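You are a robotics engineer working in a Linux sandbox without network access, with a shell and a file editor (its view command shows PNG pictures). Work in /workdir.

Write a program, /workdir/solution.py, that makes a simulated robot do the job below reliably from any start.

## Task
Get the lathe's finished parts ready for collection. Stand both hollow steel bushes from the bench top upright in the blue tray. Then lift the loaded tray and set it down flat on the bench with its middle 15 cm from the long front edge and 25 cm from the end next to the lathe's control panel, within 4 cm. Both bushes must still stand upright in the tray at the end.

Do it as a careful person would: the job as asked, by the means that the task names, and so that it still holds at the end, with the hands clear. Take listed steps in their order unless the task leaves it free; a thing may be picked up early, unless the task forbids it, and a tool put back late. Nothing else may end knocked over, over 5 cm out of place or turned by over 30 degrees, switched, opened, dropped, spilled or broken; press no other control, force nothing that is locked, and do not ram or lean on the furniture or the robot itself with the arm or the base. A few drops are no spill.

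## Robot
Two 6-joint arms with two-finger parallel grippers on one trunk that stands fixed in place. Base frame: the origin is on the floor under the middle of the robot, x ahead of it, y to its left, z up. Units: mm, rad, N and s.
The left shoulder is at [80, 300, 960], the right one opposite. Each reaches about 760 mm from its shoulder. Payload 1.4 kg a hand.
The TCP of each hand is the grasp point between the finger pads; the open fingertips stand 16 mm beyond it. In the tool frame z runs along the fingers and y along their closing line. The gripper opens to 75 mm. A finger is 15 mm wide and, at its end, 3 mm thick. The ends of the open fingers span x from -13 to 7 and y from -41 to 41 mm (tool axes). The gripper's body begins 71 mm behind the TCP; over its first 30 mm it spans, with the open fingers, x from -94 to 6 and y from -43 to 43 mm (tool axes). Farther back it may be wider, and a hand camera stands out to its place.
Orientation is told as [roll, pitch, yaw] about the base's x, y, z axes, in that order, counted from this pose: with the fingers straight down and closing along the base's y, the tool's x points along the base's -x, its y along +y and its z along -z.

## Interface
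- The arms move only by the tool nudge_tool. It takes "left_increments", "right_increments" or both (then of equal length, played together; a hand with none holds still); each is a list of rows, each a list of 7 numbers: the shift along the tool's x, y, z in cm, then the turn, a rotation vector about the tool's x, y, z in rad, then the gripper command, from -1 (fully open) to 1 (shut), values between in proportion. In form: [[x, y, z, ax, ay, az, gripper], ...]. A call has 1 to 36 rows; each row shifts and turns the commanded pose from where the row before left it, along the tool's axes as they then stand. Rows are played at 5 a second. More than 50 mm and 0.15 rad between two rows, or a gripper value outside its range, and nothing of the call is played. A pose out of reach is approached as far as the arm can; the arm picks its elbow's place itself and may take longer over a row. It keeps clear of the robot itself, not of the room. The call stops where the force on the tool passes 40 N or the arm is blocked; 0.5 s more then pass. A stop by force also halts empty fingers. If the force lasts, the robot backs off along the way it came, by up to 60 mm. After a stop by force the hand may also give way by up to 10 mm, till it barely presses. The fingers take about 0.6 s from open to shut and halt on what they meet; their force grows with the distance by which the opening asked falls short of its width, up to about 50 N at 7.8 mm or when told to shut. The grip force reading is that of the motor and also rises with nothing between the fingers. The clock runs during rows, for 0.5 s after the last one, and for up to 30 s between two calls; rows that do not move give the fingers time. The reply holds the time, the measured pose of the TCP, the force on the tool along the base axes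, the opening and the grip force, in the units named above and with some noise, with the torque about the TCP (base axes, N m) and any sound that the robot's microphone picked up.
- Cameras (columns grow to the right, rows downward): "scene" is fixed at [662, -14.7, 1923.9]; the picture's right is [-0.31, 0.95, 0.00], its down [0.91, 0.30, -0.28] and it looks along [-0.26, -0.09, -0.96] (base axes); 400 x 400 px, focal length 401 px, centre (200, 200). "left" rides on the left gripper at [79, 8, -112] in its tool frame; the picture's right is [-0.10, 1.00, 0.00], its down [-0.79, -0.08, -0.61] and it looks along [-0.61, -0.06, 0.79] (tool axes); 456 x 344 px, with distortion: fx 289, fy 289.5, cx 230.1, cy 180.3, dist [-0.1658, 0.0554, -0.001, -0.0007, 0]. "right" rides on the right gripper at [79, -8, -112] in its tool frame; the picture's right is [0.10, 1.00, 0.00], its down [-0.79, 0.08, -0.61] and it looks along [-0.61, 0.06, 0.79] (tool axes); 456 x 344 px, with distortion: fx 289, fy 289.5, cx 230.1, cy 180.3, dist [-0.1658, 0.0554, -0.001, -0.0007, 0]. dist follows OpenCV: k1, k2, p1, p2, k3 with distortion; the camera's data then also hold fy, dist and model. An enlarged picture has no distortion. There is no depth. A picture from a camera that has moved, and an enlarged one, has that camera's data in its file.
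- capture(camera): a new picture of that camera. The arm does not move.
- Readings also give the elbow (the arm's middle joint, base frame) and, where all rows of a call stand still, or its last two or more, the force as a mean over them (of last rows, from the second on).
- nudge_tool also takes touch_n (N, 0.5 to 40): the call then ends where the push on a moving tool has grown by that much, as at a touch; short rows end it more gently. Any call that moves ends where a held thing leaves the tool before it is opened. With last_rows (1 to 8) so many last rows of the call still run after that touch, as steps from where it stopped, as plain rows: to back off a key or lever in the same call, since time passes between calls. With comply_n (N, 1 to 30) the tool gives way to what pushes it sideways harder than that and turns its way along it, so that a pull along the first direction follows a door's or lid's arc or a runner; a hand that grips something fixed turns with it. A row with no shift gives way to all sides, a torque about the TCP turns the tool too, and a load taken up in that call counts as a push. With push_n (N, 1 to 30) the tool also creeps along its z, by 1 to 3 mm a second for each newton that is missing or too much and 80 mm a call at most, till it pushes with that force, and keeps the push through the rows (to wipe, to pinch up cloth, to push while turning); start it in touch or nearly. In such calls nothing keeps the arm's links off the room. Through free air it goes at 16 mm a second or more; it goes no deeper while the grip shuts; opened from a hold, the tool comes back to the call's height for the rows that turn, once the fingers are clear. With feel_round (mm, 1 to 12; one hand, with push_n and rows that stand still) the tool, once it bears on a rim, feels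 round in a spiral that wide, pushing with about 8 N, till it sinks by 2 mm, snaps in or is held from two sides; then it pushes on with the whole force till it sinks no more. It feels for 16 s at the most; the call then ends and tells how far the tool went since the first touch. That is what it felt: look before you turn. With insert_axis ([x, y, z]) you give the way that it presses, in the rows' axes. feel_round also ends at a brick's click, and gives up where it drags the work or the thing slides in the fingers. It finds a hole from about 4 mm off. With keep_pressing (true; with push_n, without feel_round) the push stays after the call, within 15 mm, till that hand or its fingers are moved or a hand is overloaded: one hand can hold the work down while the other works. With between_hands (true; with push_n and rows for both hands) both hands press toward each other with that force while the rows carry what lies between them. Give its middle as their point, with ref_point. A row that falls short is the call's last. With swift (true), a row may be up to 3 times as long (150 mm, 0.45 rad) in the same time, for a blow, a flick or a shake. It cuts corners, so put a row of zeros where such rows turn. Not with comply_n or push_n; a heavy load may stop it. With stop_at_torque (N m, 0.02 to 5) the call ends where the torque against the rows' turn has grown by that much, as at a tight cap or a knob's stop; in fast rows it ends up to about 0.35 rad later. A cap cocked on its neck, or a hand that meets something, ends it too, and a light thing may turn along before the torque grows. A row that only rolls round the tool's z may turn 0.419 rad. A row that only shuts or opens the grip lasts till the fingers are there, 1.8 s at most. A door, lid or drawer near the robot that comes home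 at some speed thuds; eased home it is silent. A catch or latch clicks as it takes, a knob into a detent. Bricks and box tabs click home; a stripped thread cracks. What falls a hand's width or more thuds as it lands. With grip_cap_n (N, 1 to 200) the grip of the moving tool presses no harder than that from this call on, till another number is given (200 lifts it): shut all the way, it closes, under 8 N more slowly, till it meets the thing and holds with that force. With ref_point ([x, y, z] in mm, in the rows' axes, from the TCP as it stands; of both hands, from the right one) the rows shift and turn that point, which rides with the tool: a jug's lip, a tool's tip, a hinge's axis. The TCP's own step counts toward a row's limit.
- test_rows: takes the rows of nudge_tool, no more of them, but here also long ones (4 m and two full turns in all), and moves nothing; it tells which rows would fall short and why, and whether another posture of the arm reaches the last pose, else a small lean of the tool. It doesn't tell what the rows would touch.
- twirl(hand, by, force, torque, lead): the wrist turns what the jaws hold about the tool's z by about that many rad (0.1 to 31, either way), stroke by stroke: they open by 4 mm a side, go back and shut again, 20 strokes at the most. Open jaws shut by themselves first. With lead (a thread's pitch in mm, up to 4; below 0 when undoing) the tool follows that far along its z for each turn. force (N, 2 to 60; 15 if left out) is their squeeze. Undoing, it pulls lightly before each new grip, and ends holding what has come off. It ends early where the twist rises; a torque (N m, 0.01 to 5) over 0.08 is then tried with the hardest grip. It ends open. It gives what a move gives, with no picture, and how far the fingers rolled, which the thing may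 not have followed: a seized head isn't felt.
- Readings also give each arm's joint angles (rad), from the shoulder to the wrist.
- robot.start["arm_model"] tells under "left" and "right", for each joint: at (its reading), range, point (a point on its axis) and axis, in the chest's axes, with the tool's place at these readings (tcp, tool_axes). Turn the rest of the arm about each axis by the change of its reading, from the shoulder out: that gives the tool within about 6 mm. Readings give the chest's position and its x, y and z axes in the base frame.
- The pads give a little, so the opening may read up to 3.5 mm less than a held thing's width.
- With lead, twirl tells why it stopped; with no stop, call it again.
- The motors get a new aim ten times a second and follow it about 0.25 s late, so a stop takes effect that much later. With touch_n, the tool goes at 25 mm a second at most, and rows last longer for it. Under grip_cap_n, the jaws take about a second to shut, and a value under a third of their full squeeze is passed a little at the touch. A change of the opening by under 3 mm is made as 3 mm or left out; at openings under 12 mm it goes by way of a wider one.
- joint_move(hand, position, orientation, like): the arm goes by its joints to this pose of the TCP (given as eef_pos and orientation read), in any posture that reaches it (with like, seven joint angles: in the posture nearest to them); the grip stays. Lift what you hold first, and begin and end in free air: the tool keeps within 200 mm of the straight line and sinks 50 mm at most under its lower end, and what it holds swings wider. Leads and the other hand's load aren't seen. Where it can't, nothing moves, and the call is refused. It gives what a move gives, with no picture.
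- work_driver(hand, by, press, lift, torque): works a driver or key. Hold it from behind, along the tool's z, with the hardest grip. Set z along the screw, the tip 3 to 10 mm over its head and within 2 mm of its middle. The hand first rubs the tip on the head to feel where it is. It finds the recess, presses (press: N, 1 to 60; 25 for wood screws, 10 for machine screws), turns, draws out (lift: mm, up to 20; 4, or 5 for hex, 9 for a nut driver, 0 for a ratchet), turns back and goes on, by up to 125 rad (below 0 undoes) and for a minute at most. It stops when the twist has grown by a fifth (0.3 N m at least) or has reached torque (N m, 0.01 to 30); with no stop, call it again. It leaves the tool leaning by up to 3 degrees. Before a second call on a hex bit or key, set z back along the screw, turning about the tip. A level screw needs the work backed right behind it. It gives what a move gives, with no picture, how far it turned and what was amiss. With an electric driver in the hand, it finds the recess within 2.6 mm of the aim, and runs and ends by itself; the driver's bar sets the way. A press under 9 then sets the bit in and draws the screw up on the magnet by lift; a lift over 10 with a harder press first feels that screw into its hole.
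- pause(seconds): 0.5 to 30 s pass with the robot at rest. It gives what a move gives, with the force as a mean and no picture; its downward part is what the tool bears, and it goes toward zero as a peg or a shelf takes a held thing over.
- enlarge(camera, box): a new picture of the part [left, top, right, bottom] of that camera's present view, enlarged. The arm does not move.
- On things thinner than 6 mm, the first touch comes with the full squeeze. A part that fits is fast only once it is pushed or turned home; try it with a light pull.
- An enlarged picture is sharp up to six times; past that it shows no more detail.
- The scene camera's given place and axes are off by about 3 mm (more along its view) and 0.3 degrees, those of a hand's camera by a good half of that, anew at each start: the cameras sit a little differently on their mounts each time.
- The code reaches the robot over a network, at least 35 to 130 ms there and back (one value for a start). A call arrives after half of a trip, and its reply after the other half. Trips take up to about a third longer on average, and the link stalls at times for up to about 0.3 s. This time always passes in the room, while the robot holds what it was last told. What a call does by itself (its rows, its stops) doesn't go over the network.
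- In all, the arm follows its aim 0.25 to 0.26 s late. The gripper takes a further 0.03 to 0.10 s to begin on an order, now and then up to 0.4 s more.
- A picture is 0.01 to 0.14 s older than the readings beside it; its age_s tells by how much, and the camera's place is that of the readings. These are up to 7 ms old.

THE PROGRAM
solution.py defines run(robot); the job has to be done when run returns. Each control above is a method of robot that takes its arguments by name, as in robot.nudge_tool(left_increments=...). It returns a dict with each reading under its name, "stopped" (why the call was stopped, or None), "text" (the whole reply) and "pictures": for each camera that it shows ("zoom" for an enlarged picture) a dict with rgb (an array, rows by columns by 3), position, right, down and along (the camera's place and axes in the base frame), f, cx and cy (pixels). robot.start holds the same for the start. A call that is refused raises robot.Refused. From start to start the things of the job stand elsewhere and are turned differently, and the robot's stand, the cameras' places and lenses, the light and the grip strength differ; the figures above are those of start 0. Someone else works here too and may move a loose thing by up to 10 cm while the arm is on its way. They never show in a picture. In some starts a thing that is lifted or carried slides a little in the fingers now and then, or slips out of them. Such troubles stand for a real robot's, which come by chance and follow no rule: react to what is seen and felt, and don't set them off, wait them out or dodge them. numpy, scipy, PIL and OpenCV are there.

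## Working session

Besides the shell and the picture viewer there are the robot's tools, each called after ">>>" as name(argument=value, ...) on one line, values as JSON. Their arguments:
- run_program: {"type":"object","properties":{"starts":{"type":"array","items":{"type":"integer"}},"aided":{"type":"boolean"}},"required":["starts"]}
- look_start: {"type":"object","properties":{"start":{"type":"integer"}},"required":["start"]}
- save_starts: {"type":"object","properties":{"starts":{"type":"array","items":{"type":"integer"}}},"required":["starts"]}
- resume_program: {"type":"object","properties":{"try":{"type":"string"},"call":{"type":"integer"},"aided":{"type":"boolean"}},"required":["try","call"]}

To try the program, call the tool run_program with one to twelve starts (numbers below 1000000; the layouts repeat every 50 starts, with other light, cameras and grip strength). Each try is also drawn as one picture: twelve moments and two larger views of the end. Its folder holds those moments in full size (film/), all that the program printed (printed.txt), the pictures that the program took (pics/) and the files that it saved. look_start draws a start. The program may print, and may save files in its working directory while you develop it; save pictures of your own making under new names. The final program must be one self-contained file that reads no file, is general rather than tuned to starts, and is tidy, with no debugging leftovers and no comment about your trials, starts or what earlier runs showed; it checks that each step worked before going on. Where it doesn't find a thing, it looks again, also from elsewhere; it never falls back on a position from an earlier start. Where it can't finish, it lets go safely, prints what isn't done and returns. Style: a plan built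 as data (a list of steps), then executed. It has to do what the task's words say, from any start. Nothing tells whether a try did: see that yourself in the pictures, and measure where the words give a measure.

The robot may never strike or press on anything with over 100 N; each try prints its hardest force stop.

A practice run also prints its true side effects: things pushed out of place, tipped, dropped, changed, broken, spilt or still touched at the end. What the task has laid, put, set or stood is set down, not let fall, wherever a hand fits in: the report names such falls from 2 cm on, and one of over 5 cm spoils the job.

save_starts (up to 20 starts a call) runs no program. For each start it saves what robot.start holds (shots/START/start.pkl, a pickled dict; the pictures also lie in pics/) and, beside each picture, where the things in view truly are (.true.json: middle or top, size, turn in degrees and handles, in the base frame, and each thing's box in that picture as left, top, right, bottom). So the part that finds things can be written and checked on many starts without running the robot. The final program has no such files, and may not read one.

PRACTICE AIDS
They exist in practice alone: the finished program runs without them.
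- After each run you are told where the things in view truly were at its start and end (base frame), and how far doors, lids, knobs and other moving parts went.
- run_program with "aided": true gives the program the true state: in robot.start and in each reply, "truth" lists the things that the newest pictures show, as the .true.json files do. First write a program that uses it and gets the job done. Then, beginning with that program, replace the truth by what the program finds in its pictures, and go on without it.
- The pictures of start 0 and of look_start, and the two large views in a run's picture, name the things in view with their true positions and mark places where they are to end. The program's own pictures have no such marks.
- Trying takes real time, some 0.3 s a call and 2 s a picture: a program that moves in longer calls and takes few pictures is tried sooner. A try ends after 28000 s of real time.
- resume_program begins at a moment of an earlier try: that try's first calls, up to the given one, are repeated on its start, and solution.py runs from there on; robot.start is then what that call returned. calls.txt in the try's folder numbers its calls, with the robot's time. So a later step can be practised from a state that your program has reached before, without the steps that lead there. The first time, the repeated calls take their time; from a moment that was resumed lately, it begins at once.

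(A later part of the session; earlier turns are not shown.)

```bash
cd /workdir && cat src/e_plan.py
```

```text
# ---------------------------------------------------------------- what is on the bench, and how to get at it

GRIP_HEIGHT, BUSH_OPENING, WALL_OPENING = 29.0, 54.0, 38.0
LOW_LIFT, HIGH_LIFT, TRAY_LIFT = 20.0, 44.0, 36.0
CLUTTER_HEIGHT, EASY_REACH, PRESS = 28.0, 620.0, 14.0

Hold = namedtuple("Hold", "cost arm offset axes width")  # offset: from the bush's middle to the TCP
Move = namedtuple("Move", "cost bush hold goal axes")
Pull = namedtuple("Pull", "cost arm side offset axes stroke")
Carry = namedtuple("Carry", "cost arm point axes inward end_axes spots loose")


def cheapest(options):
    """The option of least cost; None where none can be done."""
    return min((option for option in options if option and np.isfinite(option.cost)), key=lambda option: option.cost, default=None)


@lru_cache
def hand_shape(hand, opening):
    """Balls, as middles in the tool frame and radii, that stand for the fingers, the gripper's body and its camera."""
    points = np.vstack([finger_points(opening, 1), finger_points(opening, -1), grid((6, -44, -94), (-43, 0, 43), (-71, -101))])
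    camera = [[85, 8 * SIDE[hand], -120], [65, 4 * SIDE[hand], -122], [40, 0, -125]]
    return np.vstack([points, camera]), np.append(np.zeros(len(points)), [13, 11, 11])


def strain(q):
    """Cost of a posture: high near full stretch and near the joints' limits."""
    if q is None:
        return np.inf
    beyond = np.maximum([(1.0 - q[2]) / 0.2, (abs(q[3]) - 1.3) / 0.1, (abs(q[5]) - 1.7) / 0.15, (q[2] - 2.4) / 0.15], 0)
    return (beyond ** 2).sum() + 0.5 * (q[4] - np.pi / 2) ** 2 + 0.2 * q[5] ** 2


def lifting_strain(arm, p, R):
    """Cost of the postures in which a hand takes or leaves a thing at this pose and has it lifted."""
    low = strain(arm.joints(p, R))
    return max(low, strain(arm.joints(p + (HIGH_LIFT + 20) * UP, R))) if np.isfinite(low) else low


def tray_points(middle, axes):
    """Points all over the tray's underside."""
    return middle + grid(np.linspace(-1, 1, 11), np.linspace(-1, 1, 8), [0]) * np.append(TRAY_HALF, 0) @ axes.T


class Bench:
    """The bench and the things on it, as last seen."""

    def __init__(self):
        self.tray, self.tray_axes, self.bushes = None, None, []
        self.front, self.back, self.goal = None, None, None
        self.clutter = np.full(MAP_SHAPE, 99.0)

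    def but(self, **changed):
        """The same bench with other things on it."""
        other = copy(self)
        vars(other).update(changed)
        return other

    def without(self, bush):
        return self.but(bushes=[other for other in self.bushes if other is not bush])

    def in_tray_frame(self, points):
        return (points - self.tray) @ self.tray_axes

    def over_tray(self, point):
        return bool((np.abs(self.in_tray_frame(point)[:2]) < TRAY_HALF).all())

    def ground(self, point):
        """The point on the bench or on the tray's floor under a point."""
        return np.append(point[:2], BENCH_Z + TRAY_FLOOR * self.over_tray(point))

    def loaded(self):
        return [bush for bush in self.bushes if bush.upright and self.over_tray(bush.middle)]

    def place_tray(self, middle, yaw):
        """Note where the tray is now; what stood in it has come along."""
        middle, axes = np.append(middle[:2], BENCH_Z), turn(yaw * UP)
        if self.tray is not None and axes[:, 0] @ self.tray_axes[:, 0] < 0:
            axes = turn((yaw + np.pi) * UP)
        for bush in self.loaded():
            bush.middle = middle + axes @ self.in_tray_frame(bush.middle)
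        self.tray, self.tray_axes = middle, axes

    def map_clutter(self, view, likeness):
        """Map the distance to all that lies on the bench besides the tray and the bushes."""
        points = map_points(BENCH_Z)
        taken = (np.nan_to_num(likeness, nan=1) < 0.3) & ((points - self.front) @ self.back > 20)
        for share in (0, 0.5, 1):
            level = points + (view["position"] - points) * share * BUSH_HEIGHT / (view["position"][2] - BENCH_Z)
            taken &= (np.abs(self.in_tray_frame(level)[..., :2]) > TRAY_HALF + 7).any(-1)
            for bush in self.bushes:
                taken &= np.linalg.norm((level - bush.middle)[..., :2], axis=-1) > (28 if bush.upright else 36)
        self.clutter = ndimage.distance_transform_edt(~ndimage.binary_opening(taken)) * MAP_STEP

    # -- room

    def obstacles(self, points):
        """For each kind of obstacle, its level distances from the points and the height of its top."""
        found = [(np.nan_to_num(map_values(self.clutter, points), nan=99), BENCH_Z + CLUTTER_HEIGHT)]
        if self.tray is not None:
            beyond = np.abs(self.in_tray_frame(points)[:, :2]) - TRAY_HALF
            wall = np.maximum(np.linalg.norm(np.maximum(beyond, 0), axis=1), -beyond.max(1) - TRAY_WALL)
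            found.append((wall, BENCH_Z + TRAY_HEIGHT))
        for bush in self.bushes:
            radius = BUSH_RADIUS + 1 if bush.upright else 26
            found.append((np.linalg.norm((points - bush.middle)[:, :2], axis=1) - radius, bush.middle[2] + BUSH_HEIGHT / 2))
        return found

    def gaps(self, points):
        """Distances of points from the nearest obstacle."""
        return np.min([np.hypot(np.maximum(gap, 0), np.maximum(points[:, 2] - top, 0)) for gap, top in self.obstacles(points)], 0)

    def crowding(self, arm, p, R, opening):
        """Cost of a pose of a hand by how near it comes to the bench and the things on it."""
        shape, radii = hand_shape(arm.hand, opening)
        points = p + shape @ R.T
        gaps = [(np.hypot(np.maximum(gap, 0), np.maximum(points[:, 2] - top, 0)) - radii).min() for gap, top in self.obstacles(points)]
        gaps.append((points[:, 2] - BENCH_Z - radii)[shape[:, 2] < -30].min())
        return ((np.maximum(24 - np.array(gaps), 0) / 7) ** 3).sum()

    def way(self, arm, start, end, load, lift):
        """Poses that carry a load, given as points in the tool frame, from over one pose to over another.

        The load stays lift above the bench, and higher only where it or the hand has to pass over something.
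        """
        shape, radii = hand_shape(arm.hand, 2 * BUSH_RADIUS)
        shape, radii = np.vstack([shape, load]), np.append(radii, np.zeros(len(load)))
        count = step_count(start, end, 50, 0.35)
        poses, heights = [start] + between(start, end, 3 * count), []
        for p, R in poses:
            points = p + shape @ R.T
            floor = np.max([np.where(gap - radii < 14, top + 13, BENCH_Z + lift) for gap, top in self.obstacles(points)], 0)
            heights.append(p[2] + (np.maximum(floor, BENCH_Z + lift) + radii - points[:, 2]).max())
        heights = ndimage.maximum_filter1d(heights, 5, mode="nearest")
        return [(np.append(p[:2], z), R) for (p, R), z in zip(poses[::3], heights[::3])]

    # -- standing bushes

    def best_hold(self, arm, bush, lean):
        """The best heading at which to take or leave an upright bush."""
        best, offset = None, (GRIP_HEIGHT - BUSH_HEIGHT / 2) * UP
        p = bush.middle + offset
        for yaw in bearing(arm.hand, p)[0] + np.radians(np.arange(-60, 61, 10)):
            R = tool_frame(yaw, lean)
            cost = lifting_strain(arm, p, R)
            if cost < (best.cost if best else np.inf):
                cost += max(self.crowding(arm, p - back * R[:, 2], R, BUSH_OPENING) for back in (0, 20))
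                best = cheapest([best, Hold(cost, arm, offset, R, 2 * BUSH_RADIUS)])
        return best

    def best_spot(self, bush, hold, spots):
        """The best move of a bush that is held like this to one of these spots in the tray."""
        rest, moves = self.without(bush), []
        for spot in spots:
            goal = Bush.standing(self.tray + self.tray_axes @ spot)
            leave = rest.best_hold(hold.arm, goal, np.arccos(-hold.axes[2, 2]))
            if leave:
                way = np.linspace(bush.middle, goal.middle, 30)
                blocked = any(np.linalg.norm((way - other.middle)[:, :2], axis=1).min() < 58 for other in rest.bushes)
                cost = hold.cost + leave.cost + 4 * blocked + np.linalg.norm(way[-1] - way[0]) / 100
                moves.append(Move(cost, bush, hold, goal, leave.axes))
        return cheapest(moves)

    def plan_loading(self, arms, bush, spots):
        """The best arm, lean and heading for taking a standing bush into the tray."""
        moves = []
        for arm, lean in product(arms, np.radians(np.arange(20, 53, 2.5))):
            hold = self.without(bush).best_hold(arm, bush, lean)
            if hold:
                moves.append(self.best_spot(bush, hold._replace(cost=hold.cost + ((lean - 0.6) / 0.3) ** 2), spots))
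        return cheapest(moves)

    def plan_pull(self, arm, bush, sides=(1, -1)):
        """The best way to lay the shut fingers, turned flat, over a far bush's top and draw it nearer.

        They should hook over its far rim. Where they fall short of that they bear on the wall beside the bore,
        and the stroke is too short to tip it over.
        """
        rest, azimuth, pulls = self.without(bush), bearing(arm.hand, bush.middle)[0], []
        for beyond, side, yaw, lean in product(np.arange(24, -7, -3), sides, (0, 0.12, 0.24), np.radians(np.arange(52, 85, 2))):
            R = tool_frame(azimuth - side * yaw, lean, side * np.pi / 2)
            offset = heading(azimuth) * beyond + UP * (bush.rims()[:, 2].max() - bush.middle[2] + 3) - FINGER_TIP * R[:, 2]
            offset += heading(azimuth + side * np.pi / 2) * np.interp(beyond, (15, 24), (9, 3)) * bush.upright
            cost = max(strain(arm.joints(bush.middle + offset + z * UP, R)) for z in (-PRESS, 14))
            if np.isfinite(cost):
                cost += ((24 - beyond) / 3) ** 2 + ((lean - 1) / 0.15) ** 2 + rest.crowding(arm, bush.middle + offset, R, 0) / 3
                longest = 60 if (beyond > 20 and lean < 1.28) or not bush.upright else np.interp(beyond, (10, 24), (16, 36))
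                pulls.append(Pull(cost, arm, side, offset, R, longest))
        best = None
        for pull in sorted(pulls, key=lambda pull: pull.cost)[:12]:
            for angle, length in product(np.radians(np.arange(-40, 41, 10)), pull.stroke * np.array([0.5, 0.75, 1])):
                stroke = -heading(azimuth + angle) * length
                way = np.linspace(bush.foot, bush.foot + stroke, 6)[1:]
                gaps = rest.gaps(way) - FLANGE_RADIUS
                cost = pull.cost + (np.maximum(20 - gaps.min(), 0) / 5) ** 3 + np.maximum(45 - gaps[-1], 0) / 5 + 3 * angle ** 2
                cost += abs(bearing(arm.hand, way[-1])[1] - EASY_REACH + 10) / 6
                cost += rest.crowding(arm, bush.middle + pull.offset + stroke, pull.axes, 0) / 3
                best = cheapest([best, pull._replace(cost=cost, stroke=stroke)])
        return best

    # -- lying bushes

    def lying_holds(self, arm, bush):
        """The ways to take a lying bush from above, by its sides or by its ends."""
        rest, floor = self.without(bush), self.ground(bush.middle)[2]
        for quarter, lean, cant in product(range(4), np.radians(np.arange(-40, 51, 10)), (0, 0.22, -0.22)):
            by_ends = quarter % 2
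            width = BUSH_HEIGHT if by_ends else 2 * BUSH_RADIUS
            R = tool_frame(bush.yaw + quarter * np.pi / 2, lean)
            R = turn(bush.axis * cant) @ R
            offset = bush.axis * (0 if by_ends else 6) - 4 * R[:, 2]
            lowest = (bush.middle + offset + finger_points(width + 16, np.sign(-R[2, 1]) or 1) @ R.T)[:, 2].min()
            offset -= R[:, 2] * max(floor + 3 - lowest, 0) / -R[2, 2]
            cost = np.inf if by_ends and cant else lifting_strain(arm, bush.middle + offset, R)
            if np.isfinite(cost):
                cost += rest.crowding(arm, bush.middle + offset, R, width + 16) + 3 * by_ends + 10 * abs(cant)
                yield Hold(cost, arm, offset, R, width)

    def free_places(self, arm, bush):
        """Points of the bench or the tray's floor with room for a bush, near this one and nearer to the arm."""
        points = map_points(BENCH_Z)[::6, ::6].reshape(-1, 3)
        points = points[(points - self.front) @ self.back > 45]
        cost = np.maximum(70 - self.without(bush).gaps(points), 0) ** 2 / 150 + np.linalg.norm(points - bush.middle, axis=1) / 50
        reach = np.linalg.norm((points - arm_root(arm.hand))[:, :2], axis=1)
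        for limit in np.arange(340, 621, 40):
            ring = np.flatnonzero((reach < limit) & (reach > limit - 40))
            if len(ring):
                best = ring[np.argmin(cost[ring])]
                yield cost[best], self.ground(points[best])

    def righting_moves(self, bush, hold, places):
        """The moves that turn a lying bush, held like this, upright or so nearly that it rights itself."""
        upright = bush.frame.T
        for (cost, ground), yaw in product(places, np.radians(np.arange(0, 360, 20))):
            for tilt in [np.zeros(3)] + [heading(k * np.pi / 4) * 0.35 for k in range(8)]:
                twist = turn(tilt + 1e-9) @ turn(yaw * UP) @ upright
                rise = BUSH_HEIGHT / 2 * np.cos(np.linalg.norm(tilt)) + FLANGE_RADIUS * np.sin(np.linalg.norm(tilt))
                yield Move(hold.cost + cost + 4 * tilt.any(), bush, hold, Bush(ground + rise * UP, twist @ bush.axis), twist @ hold.axes)

    def laying_moves(self, bush, hold, places):
        """The moves that lay a lying bush down again where it can be righted: near the arm and across its reach."""
        for (cost, ground), yaw in product(places, np.radians(np.arange(0, 360, 20))):
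            azimuth, reach = bearing(hold.arm.hand, ground)
            cost += hold.cost + 25 + max(reach - 440, 0) / 8 + 10 * abs(np.cos(yaw - azimuth) + 0.2)
            for cant in (0, 0.35, -0.35, 0.7, -0.7) if hold.width == BUSH_HEIGHT else (0,):
                goal = Bush.lying(ground, yaw)
                yield Move(cost + abs(cant), bush, hold, goal, turn(goal.axis * cant) @ turn((yaw - bush.yaw) * UP) @ hold.axes)

    def plan_righting(self, arms, bush):
        """The best move that stands a lying bush up, or that lays it where that can be done."""
        rest, best = self.without(bush), None
        places = {arm: list(self.free_places(arm, bush)) for arm in arms}
        holds = sorted((hold for arm in arms for hold in self.lying_holds(arm, bush)), key=lambda hold: hold.cost)
        for moves in (self.righting_moves, self.laying_moves):
            for hold in holds[:30]:
                if moves == self.righting_moves and (hold.width == BUSH_HEIGHT or hold.axes[:, 2] @ bush.axis > -0.15):
                    continue
                for move in moves(bush, hold, places[hold.arm]):
                    if best and move.cost > best.cost:
                        continue
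                    start = bush.middle + hold.offset, hold.axes
                    end = move.goal.middle + move.axes @ hold.axes.T @ hold.offset, move.axes
                    cost = move.cost + lifting_strain(hold.arm, *end) + np.linalg.norm(turn_between(start[1], end[1]))
                    if cost < (best.cost if best else np.inf):
                        cost += rest.crowding(hold.arm, *end, hold.width + 16)
                        cost += max(lifting_strain(hold.arm, *pose) for pose in between(start, end, 6)) / 4
                        best = cheapest([best, move._replace(cost=cost)])
        return best

    # -- the tray

    def plan_carry(self, arms):
        """The best pinch on a wall for carrying the tray, in the tray's frame, with the spots for the loose bushes.

        The bushes go close to that wall, one on each side of the fingers, where their weight twists the grip least.
        """
        carries = []
        for k in range(4):
            inward, along = -heading(k * np.pi / 2), heading((k + 1) * np.pi / 2)
            half, depth, apart = TRAY_HALF[k % 2], (62, 48)[k % 2], (37, 70)[k % 2]
            spots = [inward * (depth - half) + along * side * apart + TRAY_FLOOR * UP for side in (1, -1)]
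            placed, loose = [], list(self.bushes)
            for bush in self.loaded():
                foot = self.in_tray_frame(bush.foot)
                misses = np.linalg.norm(np.array(spots) - foot, axis=1)
                if misses.min() < 30:
                    placed.append(foot)
                    spots.pop(int(np.argmin(misses)))
                    loose.remove(bush)
            weight = np.sum(placed + spots, 0) / 3
            loaded = self.but(bushes=[Bush.standing(self.tray + self.tray_axes @ foot) for foot in placed + spots])
            for offset, sense, lean, arm in product((0, -20, 20), (1, -1), np.radians(np.arange(5, 51, 5)), arms):
                point = inward * (TRAY_WALL / 2 - half) + along * (weight @ along + offset)
                point[2] = TRAY_FLOOR + 2 + FINGER_TIP * np.cos(lean) + 7 * np.sin(lean)
                axes = tool_frame((k + sense) * np.pi / 2, lean)
                cost = (weight - point) @ inward / 6 + abs(offset) / 3 + ((lean - 0.45) / 0.3) ** 2 + 10 * len(loose)
                cost += lifting_strain(arm, self.tray + self.tray_axes @ point, self.tray_axes @ axes)
                if np.isfinite(cost):
                    cost += loaded.crowding(arm, self.tray + self.tray_axes @ point, self.tray_axes @ axes, WALL_OPENING)
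                    carries.append(Carry(cost, arm, point, axes, inward, None, spots, loose))
        best, bare = None, self.but(tray=None, bushes=[])
        for carry in sorted(carries, key=lambda carry: carry.cost):
            for angle in np.radians(np.arange(-90, 91, 5)) if best is None or carry.cost < best.cost else ():
                end = turn(angle * UP) @ self.tray_axes
                cost = carry.cost + lifting_strain(carry.arm, self.goal + end @ carry.point, end @ carry.axes)
                cost += abs(angle) + np.abs(self.back @ end)[:2] @ TRAY_HALF / 25
                if cost < (best.cost if best else np.inf):
                    cost += np.maximum(15 - bare.gaps(tray_points(self.goal, end)), 0).sum() / 15
                    best = cheapest([best, carry._replace(cost=cost, end_axes=end)])
        if best is None:
            raise Trouble("no hand can carry the tray to its place")
        return best
```

```bash
cd /workdir && cat src/f_job.py
```

```text
# ---------------------------------------------------------------- the job

FROM_FRONT, FROM_END, PLACED_WITHIN = 150.0, 250.0, 22.0
SCENE_MATCH, HAND_MATCH = 0.42, 0.33
BUSH_SAG, TRAY_SAG = 12.0, 20.0  # mm by which an arm sinks under the load
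GRIP_GIVE, WRIST_GIVE = 0.07, 0.085  # rad by which the loaded tray tips in the pinch and bends the wrist
ROUNDS = 24


class Job:
    def __init__(self, robot):
        self.bench, self.scene, self.arms = Bench(), SceneCamera(robot), [Arm(robot, hand) for hand in SIDE]
        self.first_view, self.likeness, self.set_down = None, None, False

    # -- looking

    def park(self):
        for arm in self.arms:
            arm.park()

    def viewpoints(self):
        """Cameras to look with: the fixed one, and after it each hand's from several places over the bench."""
        yield self.scene
        yield self.scene
        for arm in self.arms:
            for azimuth in np.radians([15, -15, -45]) * SIDE[arm.hand]:
                arm.sweep(arm_root(arm.hand) + 450 * heading(azimuth) + 90 * UP, tool_frame(azimuth, 0.55))
                yield arm
            arm.park()

    def survey(self):
        """With the arms out of the way, find the tray, both bushes and what else lies about."""
        bench = self.bench
        self.park()
        bench.bushes, tray_seen = [], False
        for camera in self.viewpoints():
            view = camera.look()
            if camera is self.scene:
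                overview, self.first_view = view, self.first_view or view
            tray_seen = tray_seen or self.find_tray(view)
            if tray_seen and self.find_bushes(camera, view):
                break
        self.park()
        if not tray_seen:
            raise Trouble("the tray is not seen")
        self.likeness = bench_likeness(overview, bench.tray + 200 * heading(0))
        if bench.front is None:
            self.find_front()
        bench.map_clutter(overview, self.likeness)

    def find_tray(self, view):
        """Look for the tray all over a wide picture; whether it was found."""
        middle, yaw, match = spot_tray(view)
        middle, axes, share = fit_tray(view, middle, turn(yaw * UP), (20, 0.01, 0.1, 1e-4))
        note("  tray", middle, "%.1f match %.2f share %.2f" % (np.degrees(yaw), match, share), TR("tray"))  #DBG
        if match < 0.45 or share < 0.35:
            return False
        self.bench.place_tray(middle, np.arctan2(axes[1, 0], axes[0, 0]))
        return True

    def find_bushes(self, camera, view):
        """Look closer at what seems to be a bush in a wide picture, standing or fallen over; whether both are found."""
        bench, fixed = self.bench, camera is self.scene
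        everywhere, yaws = np.ones(MAP_SHAPE, bool), np.radians(np.arange(0, 360, 15))
        for standing in (True, False) if fixed else (True,):
            if standing:
                places = spot_bushes(view, [UP], everywhere)
            else:
                places = spot_bushes(view, [Bush.lying(UP, yaw).axis for yaw in yaws[::2]], changes(view, self.first_view))
            places = [p for p in places if all(np.linalg.norm(p - bush.middle) > 25 for bush in bench.bushes)]
            for place in places[:5]:
                ground, close = bench.ground(place), camera.look(place, 70)
                if standing:
                    bush, match = fit_bush(close, [Bush.standing(ground)], 9, 0 if fixed else 12, 0 if fixed else 0.08)
                    bush = Bush.standing(bench.ground(bush.middle))
                else:
                    bush, match = fit_bush(close, [Bush.lying(ground, yaw) for yaw in yaws], 12, 0, 0.15)
                    bush = Bush.lying(bench.ground(bush.middle), bush.yaw)
                note("  bush" if standing else "  lying %.0f" % np.degrees(bush.yaw), bush.middle, "%.2f" % match, TR("bush", bush.middle))  #DBG
                if match > (SCENE_MATCH if fixed else HAND_MATCH):
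                    bench.bushes.append(bush)
                if len(bench.bushes) == 2:
                    return True
        return False

    def find_front(self):
        """Find the bench's long front edge, which runs between the robot and the tray."""
        tray = self.bench.tray
        best = (0.0, None, 0.0)
        for angle in np.radians(np.arange(120, 241, 1.0)):
            def allowed(points):
                return ((points - tray) @ heading(angle) > 10) & ((points - tray) @ heading(angle) < 420) & (points[..., 0] > 180)
            best = max(best, bench_edge(self.likeness, [angle], allowed), key=lambda edge: edge[2])
        angle, point, length = best
        note("  front", np.degrees(angle), point, length)  #DBG
        if length < 150:
            raise Trouble("the bench's front edge is not seen")
        angle, point, _ = bench_edge(self.likeness, angle + np.radians(np.arange(-1, 1.1, 0.2)),
                                     lambda points: np.abs((points - point) @ heading(angle)) < 25)
        self.bench.front, self.bench.back = point, -heading(angle)

    def find_goal(self):
        """Find the bench's end by the lathe's control panel, on the robot's left, and measure off the tray's place."""
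        bench, arm = self.bench, self.arms[0]
        left = np.cross(UP, bench.back)
        outward = np.arctan2(left[1], left[0])

        def allowed(points):
            return ((points - bench.tray) @ left > 100) & (np.abs((points - bench.front) @ bench.back - 250) < 250)

        _, point, length = bench_edge(self.likeness, [outward], allowed)
        note("  end", point, length)  #DBG
        if length < 100:
            point = bench.front + 100 * bench.back
            point += left * ((arm_root("left") - point) @ left + 150)
            for _ in range(4):
                arm.look_along(point, outward - np.pi / 2)
                view = arm.look()
                likeness = bench_likeness(view, point - 120 * left)
                angle, seen, length = bench_edge(likeness, outward + np.radians(np.arange(-8, 8.1, 0.5)), allowed)
                offset = (seen - view["position"]) @ heading(angle)
                note("  end by hand", np.degrees(angle - outward), seen, length, offset)  #DBG
                point = point + left * ((view["position"] - point) @ left + (offset if length > 50 else 100))
                if length > 50 and abs(offset) < 35:
                    break
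            else:
                raise Trouble("the bench's end is not seen")
        corner = bench.front + left * ((point - bench.front) @ left)
        bench.goal = np.append((corner + FROM_FRONT * bench.back - FROM_END * left)[:2], BENCH_Z)
        note("  goal", bench.goal)  #DBG

    def sight_bush(self, arm, bush, span):
        """Check by an arm's camera that a bush is within span of its known place, and correct the arm by it."""
        seen, match = fit_bush(arm.look(bush.middle, span + 38), [bush], span, span, 0.08)
        twist = np.cross(bush.axis, seen.axis)
        note("  sight bush", seen.middle - bush.middle, np.degrees(twist), "%.2f" % match, TR("bush", bush.middle))  #DBG
        if match < HAND_MATCH or np.linalg.norm(seen.middle - bush.middle) > 1.2 * span + 2:
            raise Trouble("the bush is no longer where it was")
        bush.middle = arm.learn(seen.middle, bush.middle, 0.4 * twist)

    def sight_tray(self, arm):
        """Correct the arm by its camera's view of the tray; whether the tray was where it had been seen."""
        bench = self.bench
        middle, axes, share = fit_tray(arm.look(), bench.tray, bench.tray_axes, (7, 6, 0.05, 0.04), arm.pose()[0])
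        twist = Rotation.from_matrix(axes @ bench.tray_axes.T).as_rotvec()
        near = bench.ground(arm.pose()[0])
        seen = middle + axes @ bench.in_tray_frame(near)
        note("  sight tray", seen - near, np.degrees(twist), "%.2f" % share, TR("tray"))  #DBG
        if share < 0.15 or np.linalg.norm(seen - near) > 25 or np.linalg.norm(twist) > 0.17:
            return False
        arm.learn(seen, near, twist)
        return True

    # -- bushes

    def load_bush(self):
        """Make the next move toward having both bushes at their spots in the tray."""
        bench = self.bench
        self.set_down = False
        carry = bench.plan_carry(self.arms)
        if not carry.loose:
            raise Trouble("a bush is not seen")
        for bush in carry.loose:
            if not bush.upright:
                return self.right_bush(bush)
        moves = {bush: bench.plan_loading(self.arms, bush, carry.spots) for bush in carry.loose}
        note("PLAN", [(m.hold.arm.hand, m.bush.middle, "cost %.1f lean %.0f" % (m.cost, np.degrees(np.arccos(-m.axes[2, 2])))) for m in moves.values() if m], "| carry %.1f" % carry.cost, carry.arm.hand, carry.point)  #DBG
        for bush, move in moves.items():
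            if (not move or move.cost > 14) and min(bearing(hand, bush.middle)[1] for hand in SIDE) > EASY_REACH + 15:
                return self.pull_nearer(bush)
        move = cheapest(moves.values())
        if not move:
            raise Trouble("a bush is out of reach")
        arm, held = move.hold.arm, self.take(move.bush, move.hold)
        for _ in range(3):
            self.bring(move, held)
            before = bench.tray
            self.find_tray(self.scene.look())
            if np.linalg.norm(bench.tray - before) < 8 and self.sight_tray(arm):
                return self.leave(move, held)
            move = bench.best_spot(move.bush, move.hold, carry.spots)
            if not move:
                break
        raise Trouble("the tray is no longer where it was")

    def right_bush(self, bush):
        """Stand a fallen bush up again, or bring it to where that can be done."""
        move = self.bench.plan_righting(self.arms, bush)
        note("RIGHT", move and (move.cost, move.hold, move.goal.middle, move.goal.axis, move.axes[:, 2]))  #DBG
        if not move:
            return self.pull_nearer(bush)
        held = self.take(bush, move.hold)
        self.bring(move, held)
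        self.leave(move, held)

    def pull_nearer(self, bush):
        """Slide a bush that is too far off for a grip toward the robot, with the fingers pressing on its top."""
        pull = cheapest(self.bench.plan_pull(arm, bush) for arm in self.arms)
        if not pull:
            raise Trouble("a bush is out of reach")
        arm = pull.arm
        out = heading(bearing(arm.hand, bush.middle)[0])
        arm.opening = 0.0
        arm.sweep(bush.middle + pull.offset - 60 * out + 45 * UP, pull.axes)
        for span, back, up in ((24, 55, 32), (10, 42, 22)):
            self.sight_bush(arm, bush, span)
            arm.line(bush.middle + pull.offset - back * out + up * UP, step=10)
            arm.settle(4)
        self.sight_bush(arm, bush, 10)
        pull = self.bench.plan_pull(arm, bush, [pull.side])
        if not pull:
            raise Trouble("a bush is out of reach")
        note("PULL r %.0f cost %.1f beyond %.0f lean %.0f" % (bearing(arm.hand, bush.foot)[1], pull.cost, (pull.offset + 16 * pull.axes[:, 2]) @ out, np.degrees(np.arccos(-pull.axes[2, 2]))), pull.stroke, arm.joints(bush.middle + pull.offset, pull.axes))  #DBG
        arm.line(bush.middle + pull.offset + 14 * UP, pull.axes, step=8)
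        arm.settle(4)
        arm.line(bush.middle + pull.offset - PRESS * UP, step=5)
        SHOT(self, bush, arm)  #DBG
        arm.line(arm.aim[0] + pull.stroke, step=5)
        SHOT(self, bush, arm)  #DBG
        arm.line(arm.aim[0] + 60 * UP, step=8)

    def take(self, bush, hold):
        """Close in on a bush by sight and grip it; returns the bush in the tool's frame."""
        arm, R = hold.arm, hold.axes
        arm.opening = BUSH_OPENING if bush.upright else hold.width + 16
        arm.sweep(bush.middle + hold.offset + 25 * UP - 70 * R[:, 2], R)
        for span, back, up in ((24, 60, 5), (10, 32, 0), (8, 0, 0)):
            self.sight_bush(arm, bush, span)
            arm.line(bush.middle + hold.offset - back * R[:, 2] + up * UP, R, step=15)
            arm.settle(3.5 if back < 50 else 12, tries=2)
        p, R = arm.pose()
        arm.grip(0)
        if abs(arm.width - hold.width) > 5:
            raise Trouble("the fingers missed the bush")
        arm.taken_at = p, R
        arm.trim[0] += BUSH_SAG * UP
        return Bush((bush.middle - p) @ R * [1, 0, 1], bush.axis @ hold.axes)

    def bring(self, move, held):
        """Lift the held bush and carry it to over its goal."""
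        arm, end = move.hold.arm, (move.goal.middle - move.axes @ held.middle, move.axes)
        way = self.bench.without(move.bush).way(arm, arm.aim, end, held.rims(), LOW_LIFT)
        note("  way", np.array([p[2] for p, _ in way]) - arm.aim[0][2])  #DBG
        arm.travel(way, 15)
        PEEK(self, "bush", arm)  #DBG

    def leave(self, move, held):
        """Set the held bush down at its goal, let go and draw back."""
        arm, p = move.hold.arm, move.goal.middle - move.axes @ held.middle
        arm.line(*arm.aim)
        arm.settle(4, tries=2)
        arm.line(p + 9 * UP, step=8)
        arm.settle(5, tries=1)
        arm.trim[0] -= BUSH_SAG / 2 * UP
        arm.line(p - 3 * UP, step=4)
        PEEK(self, "bush", arm)  #DBG
        note("  wanted", move.goal.middle, "miss", arm.miss()[0])  #DBG
        arm.taken_at = None
        arm.grip(move.hold.width + 20)
        arm.line(p - 30 * move.axes[:, 2] + 35 * UP, step=12)

    # -- the tray

    def carry_tray(self):
        """Pinch a wall of the tray, lift it, carry it to its place and set it down."""
        bench = self.bench
        plan = bench.plan_carry(self.arms)
        if plan.loose:
            return self.load_bush()
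        arm = plan.arm
        p, R = bench.tray + bench.tray_axes @ plan.point, bench.tray_axes @ plan.axes
        note("CARRY", arm.hand, "%.1f" % plan.cost, plan.point, "lean %.0f" % np.degrees(np.arccos(-R[2, 2])), np.degrees(turn_between(bench.tray_axes, plan.end_axes)))  #DBG
        arm.opening = WALL_OPENING
        arm.sweep(p + 70 * UP, R)
        for height in (55, 34, 0):
            if not self.sight_tray(arm):
                raise Trouble("the tray is no longer where it was")
            arm.line(p + height * UP, R, step=10)
            arm.settle(3 if height < 50 else 12, tries=2)
        arm.grip(0)
        if not 0.6 < arm.width < 8:
            raise Trouble("the fingers missed the tray's wall")
        arm.taken_at = arm.pose()
        PEEK(self, "tray", arm)  #DBG
        pushed, raising = -arm.miss()[0] * [1, 1, 0] @ bench.tray_axes, np.cross(plan.inward, UP)
        level = turn(raising * GRIP_GIVE) @ plan.axes
        bend = bench.tray_axes @ raising * WRIST_GIVE
        arm.trim += [np.cross(bend, R @ TCP_OFFSET) + TRAY_SAG * UP, bend]
        arm.line(p + 8 * UP, bench.tray_axes @ level, step=5)
        PEEK(self, "tray", arm)  #DBG
        load = (tray_points(bench.tray, bench.tray_axes) - p) @ R
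        end = bench.goal + plan.end_axes @ plan.point, plan.end_axes @ plan.axes
        way = bench.but(tray=None, bushes=[]).way(arm, (p, R), end, load, TRAY_LIFT)
        way = [(point, axes @ plan.axes.T @ level) for point, axes in way]
        note("  way", np.array([q[2] for q, _ in way]) - p[2])  #DBG
        arm.travel(way[:1], 6, True)
        PEEK(self, "tray", arm)  #DBG
        arm.travel(way[1:], 10, True)
        PEEK(self, "tray", arm)  #DBG
        arm.line(end[0] + 10 * UP, step=5)
        arm.settle(5)
        PEEK(self, "tray", arm)  #DBG
        arm.trim[:] = 0
        arm.line(end[0] - plan.end_axes @ pushed - 6 * UP, end[1], step=4)
        PEEK(self, "tray", arm)  #DBG
        arm.taken_at, self.set_down = None, True
        arm.grip(WALL_OPENING)
        arm.line(end[0] + 70 * UP, step=12)

    def delivered(self):
        return self.set_down and np.linalg.norm(self.bench.tray - self.bench.goal) < PLACED_WITHIN

    def let_go(self):
        """After trouble, put what a hand still holds back where it was taken, and open the fingers."""
        for arm in self.arms:
            if arm.taken_at and arm.width > 0.6:
                p, R = arm.taken_at
                start, end = [(np.append(point[:2], p[2] + HIGH_LIFT), axes) for point, axes in (arm.pose(), (p, R))]
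                with suppress(Trouble):
                    arm.travel([start] + between(start, end, step_count(start, end, 50, 0.35)), 10)
                with suppress(Trouble):
                    arm.trim[:] = 0
                    arm.line(np.append(arm.aim[0][:2], p[2]), step=4)
            if not arm.parked:
                arm.taken_at = None
                with suppress(Trouble):
                    arm.grip(max(arm.opening, arm.width + 20, WALL_OPENING))


Step = namedtuple("Step", "name act done")


def run(robot):
    robot = Recorder(robot)  #DBG
    job = Job(robot)
    HARNESS(job)  #DBG
    bench = job.bench
    plan = [
        Step("find the tray's place on the bench", job.find_goal, lambda: bench.goal is not None),
        Step("stand the first bush in the tray", job.load_bush, lambda: len(bench.loaded()) >= 1),
        Step("stand the second bush in the tray", job.load_bush, lambda: len(bench.loaded()) == 2),
        Step("lift the loaded tray to its place", job.carry_tray, job.delivered),
    ]
    left = plan
    for rounds_left in range(ROUNDS, -1, -1):
        try:
            job.survey()
            left = [step for step in plan if not step.done()]
            if not left or not rounds_left:
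                break
            note("STEP", left[0].name)  #DBG
            left[0].act()
        except (Trouble, robot.Refused) as trouble:
            print("Trouble:", trouble)
            note("TROUBLE", trouble)  #DBG
            job.let_go()
    FINAL(job)  #DBG
    print("Not done: " + "; ".join(step.name for step in left) if left else "Done.")
```

```bash
cd /workdir && cat exp/dbg.py exp/topple.py exp/lydata.py dev.py o.sh; ls exp runs
```

```text
import pickle
np.set_printoptions(precision=1, suppress=True, linewidth=200)
OUT=open('out.txt','w'); LOG=[]; LAST={}
def note(*a): print(*a,file=OUT,flush=True)
def odd(r): return [l for l in r['text'].split('\n') if not l.startswith(('left_','right_','chest','time','left joints','right joints'))]
def TR(name,near=None):
    c=[a for a in LAST.get('truth',[]) if name in a['name'] and 'centre' in a and 'blank' not in a['name'] and ('tray'!=name or 'finished' in a['name'])]
    if near is not None: c.sort(key=lambda a:np.linalg.norm(a['centre']-near))
    return '' if not c else f"T={c[0]['centre']} y{c[0]['yaw']} t{c[0]['tilt']} z{c[0]['foot_top_z']}"
def PEEK(job,name,arm):
    if 'truth' in job.scene.robot.start:
        job.scene.robot.capture(camera=arm.hand); note('  PEEK',arm.pose()[0],TR(name,arm.pose()[0]))
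class Recorder:
    def __init__(s,r): s.r=r; s.start=r.start; s.Refused=r.Refused
    def __getattr__(s,n):
        def f(**k):
            r=getattr(s.r,n)(**k)
            if 'truth' in r and r.get('pictures'): LAST['truth']=r['truth']
            if n=='nudge_tool' and [l for l in odd(r) if not l.startswith('stops so far')]: note('ODD',odd(r))
            return r
        return f
    def save(s): pass
_look=Arm.look
def look(self,*a):
    v=_look(self,*a); VIEWS.append((self.hand,self.pose(),v,LAST.get('truth'),self.width)); pickle.dump(VIEWS[-1],open('view%02d.pkl'%len(VIEWS),'wb')); note('  view',len(VIEWS)); return v
VIEWS=[]; Arm.look=look
SHOTS=[]
def SHOT(job,bush,arm):
    if 'truth' in job.scene.robot.start:
        v=job.scene.look(bush.middle,90); SHOTS.append((v,arm.pose(),bush.foot)); pickle.dump(SHOTS,open('shots.pkl','wb'))
        job.scene.robot.capture(camera=arm.hand) if not TR('bush',bush.foot) else None
        p,R=arm.pose(); note('  SHOT tip',p+16*R[:,2],'F',arm.reading[arm.hand+'_contact_force'],TR('bush',bush.foot))

def HARNESS(job): pass
def FINAL(job):
    b=job.bench; note('FINAL tray',b.tray,'goal',b.goal,[(x.middle,x.upright) for x in b.bushes],'t',job.arms[0].reading['time'],job.arms[1].reading['time'])
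    for a in LAST.get('truth',[]):
        if a['name']=='inspection bench' and b.tray is not None:
            t=np.radians(a['yaw']); left=-heading(t); back=np.array([left[1],-left[0],0]); g=np.array(a['top'])-210*back+560*left
            for c in LAST['truth']:
                if c['name']=='finished parts tray' and 'centre' in c: note('FINAL true miss',(c['centre']-g)[:2],'goal error',(b.goal-g)[:2])
def topple(job,rng,count,in_tray):
    job.survey(); bench=job.bench; job.find_goal(); job.park()
    for k in range(count):
        carry=bench.plan_carry(job.arms)
        move=cheapest(bench.plan_loading(job.arms,b,carry.spots) for b in bench.bushes if b.upright and not bench.over_tray(b.middle))
        if not move or move.cost>14: break
        arm=move.hold.arm
        try:
            held=job.take(move.bush,move.hold)
            for _ in range(3000):
                inside=rng.random()<in_tray
                g=bench.tray+bench.tray_axes@np.append(rng.uniform(-1,1,2)*(TRAY_HALF-35),0) if inside else move.bush.foot+(bench.tray-move.bush.foot)*rng.random()+np.append(rng.normal(0,30,2),0)
                if bench.without(move.bush).gaps(g[None])[0]<35 or (g-bench.front)@bench.back<70 or bench.over_tray(g)!=inside: continue
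                R=tool_frame(bearing(arm.hand,g)[0],np.arccos(-move.hold.axes[2,2])); R2=turn(heading(rng.uniform(0,7))*1.0)@R
                sh,ra=hand_shape(arm.hand,54.)
                p=g+UP*max(55,40-((sh@R2.T)[:,2]-ra).min())
                if p[2]<BENCH_Z+85 and max(strain(arm.joints(*x)) for x in between((p,R),(p,R2),4))<8: break
            arm.travel([(np.append(arm.aim[0][:2],BENCH_Z+80),arm.aim[1]),(np.append(p[:2],BENCH_Z+80),R)],25)
            arm.line(p,R2,step=25); arm.taken_at=None; arm.grip(60); arm.line(p+40*UP-30*R2[:,2])
        except Trouble as t: note('harness trouble',t); job.let_go()
        bench.bushes.remove(move.bush); job.park()
    job.scene.robot.pause(seconds=3)
def seed(job): return int(abs(job.scene.robot.start['pictures']['scene']['position'][0])*1000)
ROUNDS=-1
def HARNESS(job):
    rng=np.random.default_rng(seed(job)); topple(job,rng,2,0.5); bench=job.bench
    D=dict(first=job.first_view,wide=job.scene.look(),truth=LAST['truth'],zoom=[],hand=[],tray=(bench.tray,bench.tray_axes))
    T=[a for a in D['truth'] if 'bush' in a['name'] and 'centre' in a]
    for a in T:
        note('TRUE',a)
        if a['tilt']>45:
            c=np.array(a['centre'],float); D['zoom'].append((a,job.scene.look(c+np.append(rng.uniform(-6,6,2),0),70)))
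            arm=min(job.arms,key=lambda m:bearing(m.hand,c)[1]); az=bearing(arm.hand,c)[0]; n=0
            for _ in range(300):
                R=tool_frame(az+rng.uniform(-1.6,1.6),rng.uniform(-0.5,0.8)); p=c+25*UP-rng.uniform(30,60)*R[:,2]
                if strain(arm.joints(p,R))<4 and bench.crowding(arm,p,R,50.)<1:
                    arm.opening=50.; arm.sweep(p+30*UP,R); arm.line(p); D['hand'].append((a,arm.look(c,60))); arm.line(p+30*UP); n+=1
                    if n==2: break
            arm.park()
    pickle.dump(D,open('ly.pkl','wb'))
import pickle,json,numpy as np,cv2
from PIL import Image,ImageDraw
def start(s): return pickle.load(open(f'shots/{s}/start.pkl','rb'))
def truth(s):
    d={}
    for c in ('scene','left','right'):
        for a in json.load(open(f'shots/{s}/pics/000_{c}.true.json'))['things']:
            if a['name']=='finished parts tray' and 'top' in a: continue
            d.setdefault(a['name'],a)
    return d
def proj(p,P):
    d=np.asarray(P,float)-p['position']
    z=d@p['along']; x=d@p['right']/z; y=d@p['down']/z
    if 'dist' in p:
        k1,k2,p1,p2,k3=p['dist']; r=x*x+y*y; g=1+k1*r+k2*r*r+k3*r**3
        x,y=x*g+2*p1*x*y+p2*(r+2*x*x), y*g+p1*(r+2*y*y)+2*p2*x*y
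    return np.stack([p['cx']+p['f']*x,p['cy']+p.get('fy',p['f'])*y],-1)
def ortho(p,z,x0,x1,y0,y1,res):
    X,Y=np.meshgrid(np.arange(x1,x0,-res),np.arange(y1,y0,-res),indexing='ij')
    uv=proj(p,np.stack([X,Y,np.full(X.shape,z)],-1)).astype(np.float32)-0.5
    return cv2.remap(p['rgb'],uv[...,0],uv[...,1],cv2.INTER_CUBIC)
def sheet(ims,out,n):
    h=max(i.shape[0] for i in ims); w=max(i.shape[1] for i in ims)
    M=np.zeros((h*((len(ims)+n-1)//n),w*n,3),np.uint8)
    for k,i in enumerate(ims): M[h*(k//n):h*(k//n)+i.shape[0],w*(k%n):w*(k%n)+i.shape[1]]=i
    Image.fromarray(M).save(out)
def log(run): return pickle.load(open(f'runs/{run}/log.pkl','rb'))
def gam(i,g=0.7): return (255*(i/255.)**g).astype(np.uint8)
def load_src(*names):
    import glob
    g={}
    exec(''.join(open(f).read() for f in sorted(glob.glob('src/*.py')) if not names or f[4] in names),g); return g
def draw_bush(G,v,foot,lean=(0,0,0),k=1):
    im=cv2.resize(v['rgb'],None,fx=k,fy=k,interpolation=cv2.INTER_CUBIC)
    t=v['position']-foot; P,_=G['bush_edges'](t/np.linalg.norm(t))
    for u in G['project'](v,P@G['turn'](lean).T+foot): cv2.circle(im,tuple(np.round(((u+.5)*k-.5)*16).astype(int)),14,(255,0,0),-1,cv2.LINE_AA,4)
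    return im
BENCH={22:None,30:(690,-360),44:(690,-360)}
def bench_of(things):
    for a in things:
        if a['name']=='inspection bench':
            c=np.array(a['top'],float); t=np.radians(a['yaw']); left=-np.array([np.cos(t),np.sin(t),0]); back=np.array([left[1],-left[0],0])
            return c-360*back+810*left, back, left
import glob
def surveys():
    out={}
    for d in sorted(glob.glob('runs/01[34]_start*')):
        out[int(d.split('start')[1])]={t:r for t,r in pickle.load(open(d+'/log.pkl','rb'))}
    return out
def draw(G,v,bush,k=1,col=(255,0,0)):
    im=cv2.resize(gam(v['rgb']),None,fx=k,fy=k,interpolation=cv2.INTER_CUBIC)
    P,_=bush.edges(v['position'])
    for u in G['project'](v,P+bush.middle): cv2.circle(im,tuple(np.round(((u+.5)*k-.5)*16).astype(int)),14,col,-1,cv2.LINE_AA,4)
    return im
def near_truth(T,p,name='bush'):
    c=[a for a in T or [] if name in a['name'] and 'centre' in a]
    return min(c,key=lambda a:np.linalg.norm(np.array(a['centre'])-p)) if c else None
#!/bin/bash
# last run's out.txt for each given start; G = lines to leave out
for s in "$@"; do d=$(ls -d runs/*_start$s | sort -t/ -k2 -n | tail -1); echo "== $d"; grep -Ev "${G:-^  (line|sweep|view|ODD)}" $d/out.txt | sed 's/  */ /g; s/\[ /[/g; s/\. / /g; s/\.\]/]/g; s/\.0,/,/g; s/\.0\]/]/g' | cut -c1-170; done
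exp:
b2.py
base.py
dbg.py
e1.py
e2.py
e3.py
e4.py
e5.py
e6.py
e7.py
e8.py
lydata.py
pull.py
topple.py

runs:
002_start1
005_start39
006_start1
007_start38
008_start13
008_start29
008_start42
009_start13
009_start29
009_start42
010_start15
011_start20
011_start43
012_start43
013_start100
013_start101
013_start139
014_start105
014_start108
014_start113
014_start118
014_start119
014_start122
014_start128
014_start131
014_start135
014_start138
014_start143
014_start147
015_start1
016_start20
016_start43
017_start1
017_start20
017_start39
017_start43
018_start43
019_start0
019_start11
019_start17
019_start2
019_start28
019_start36
019_start49
019_start7
```

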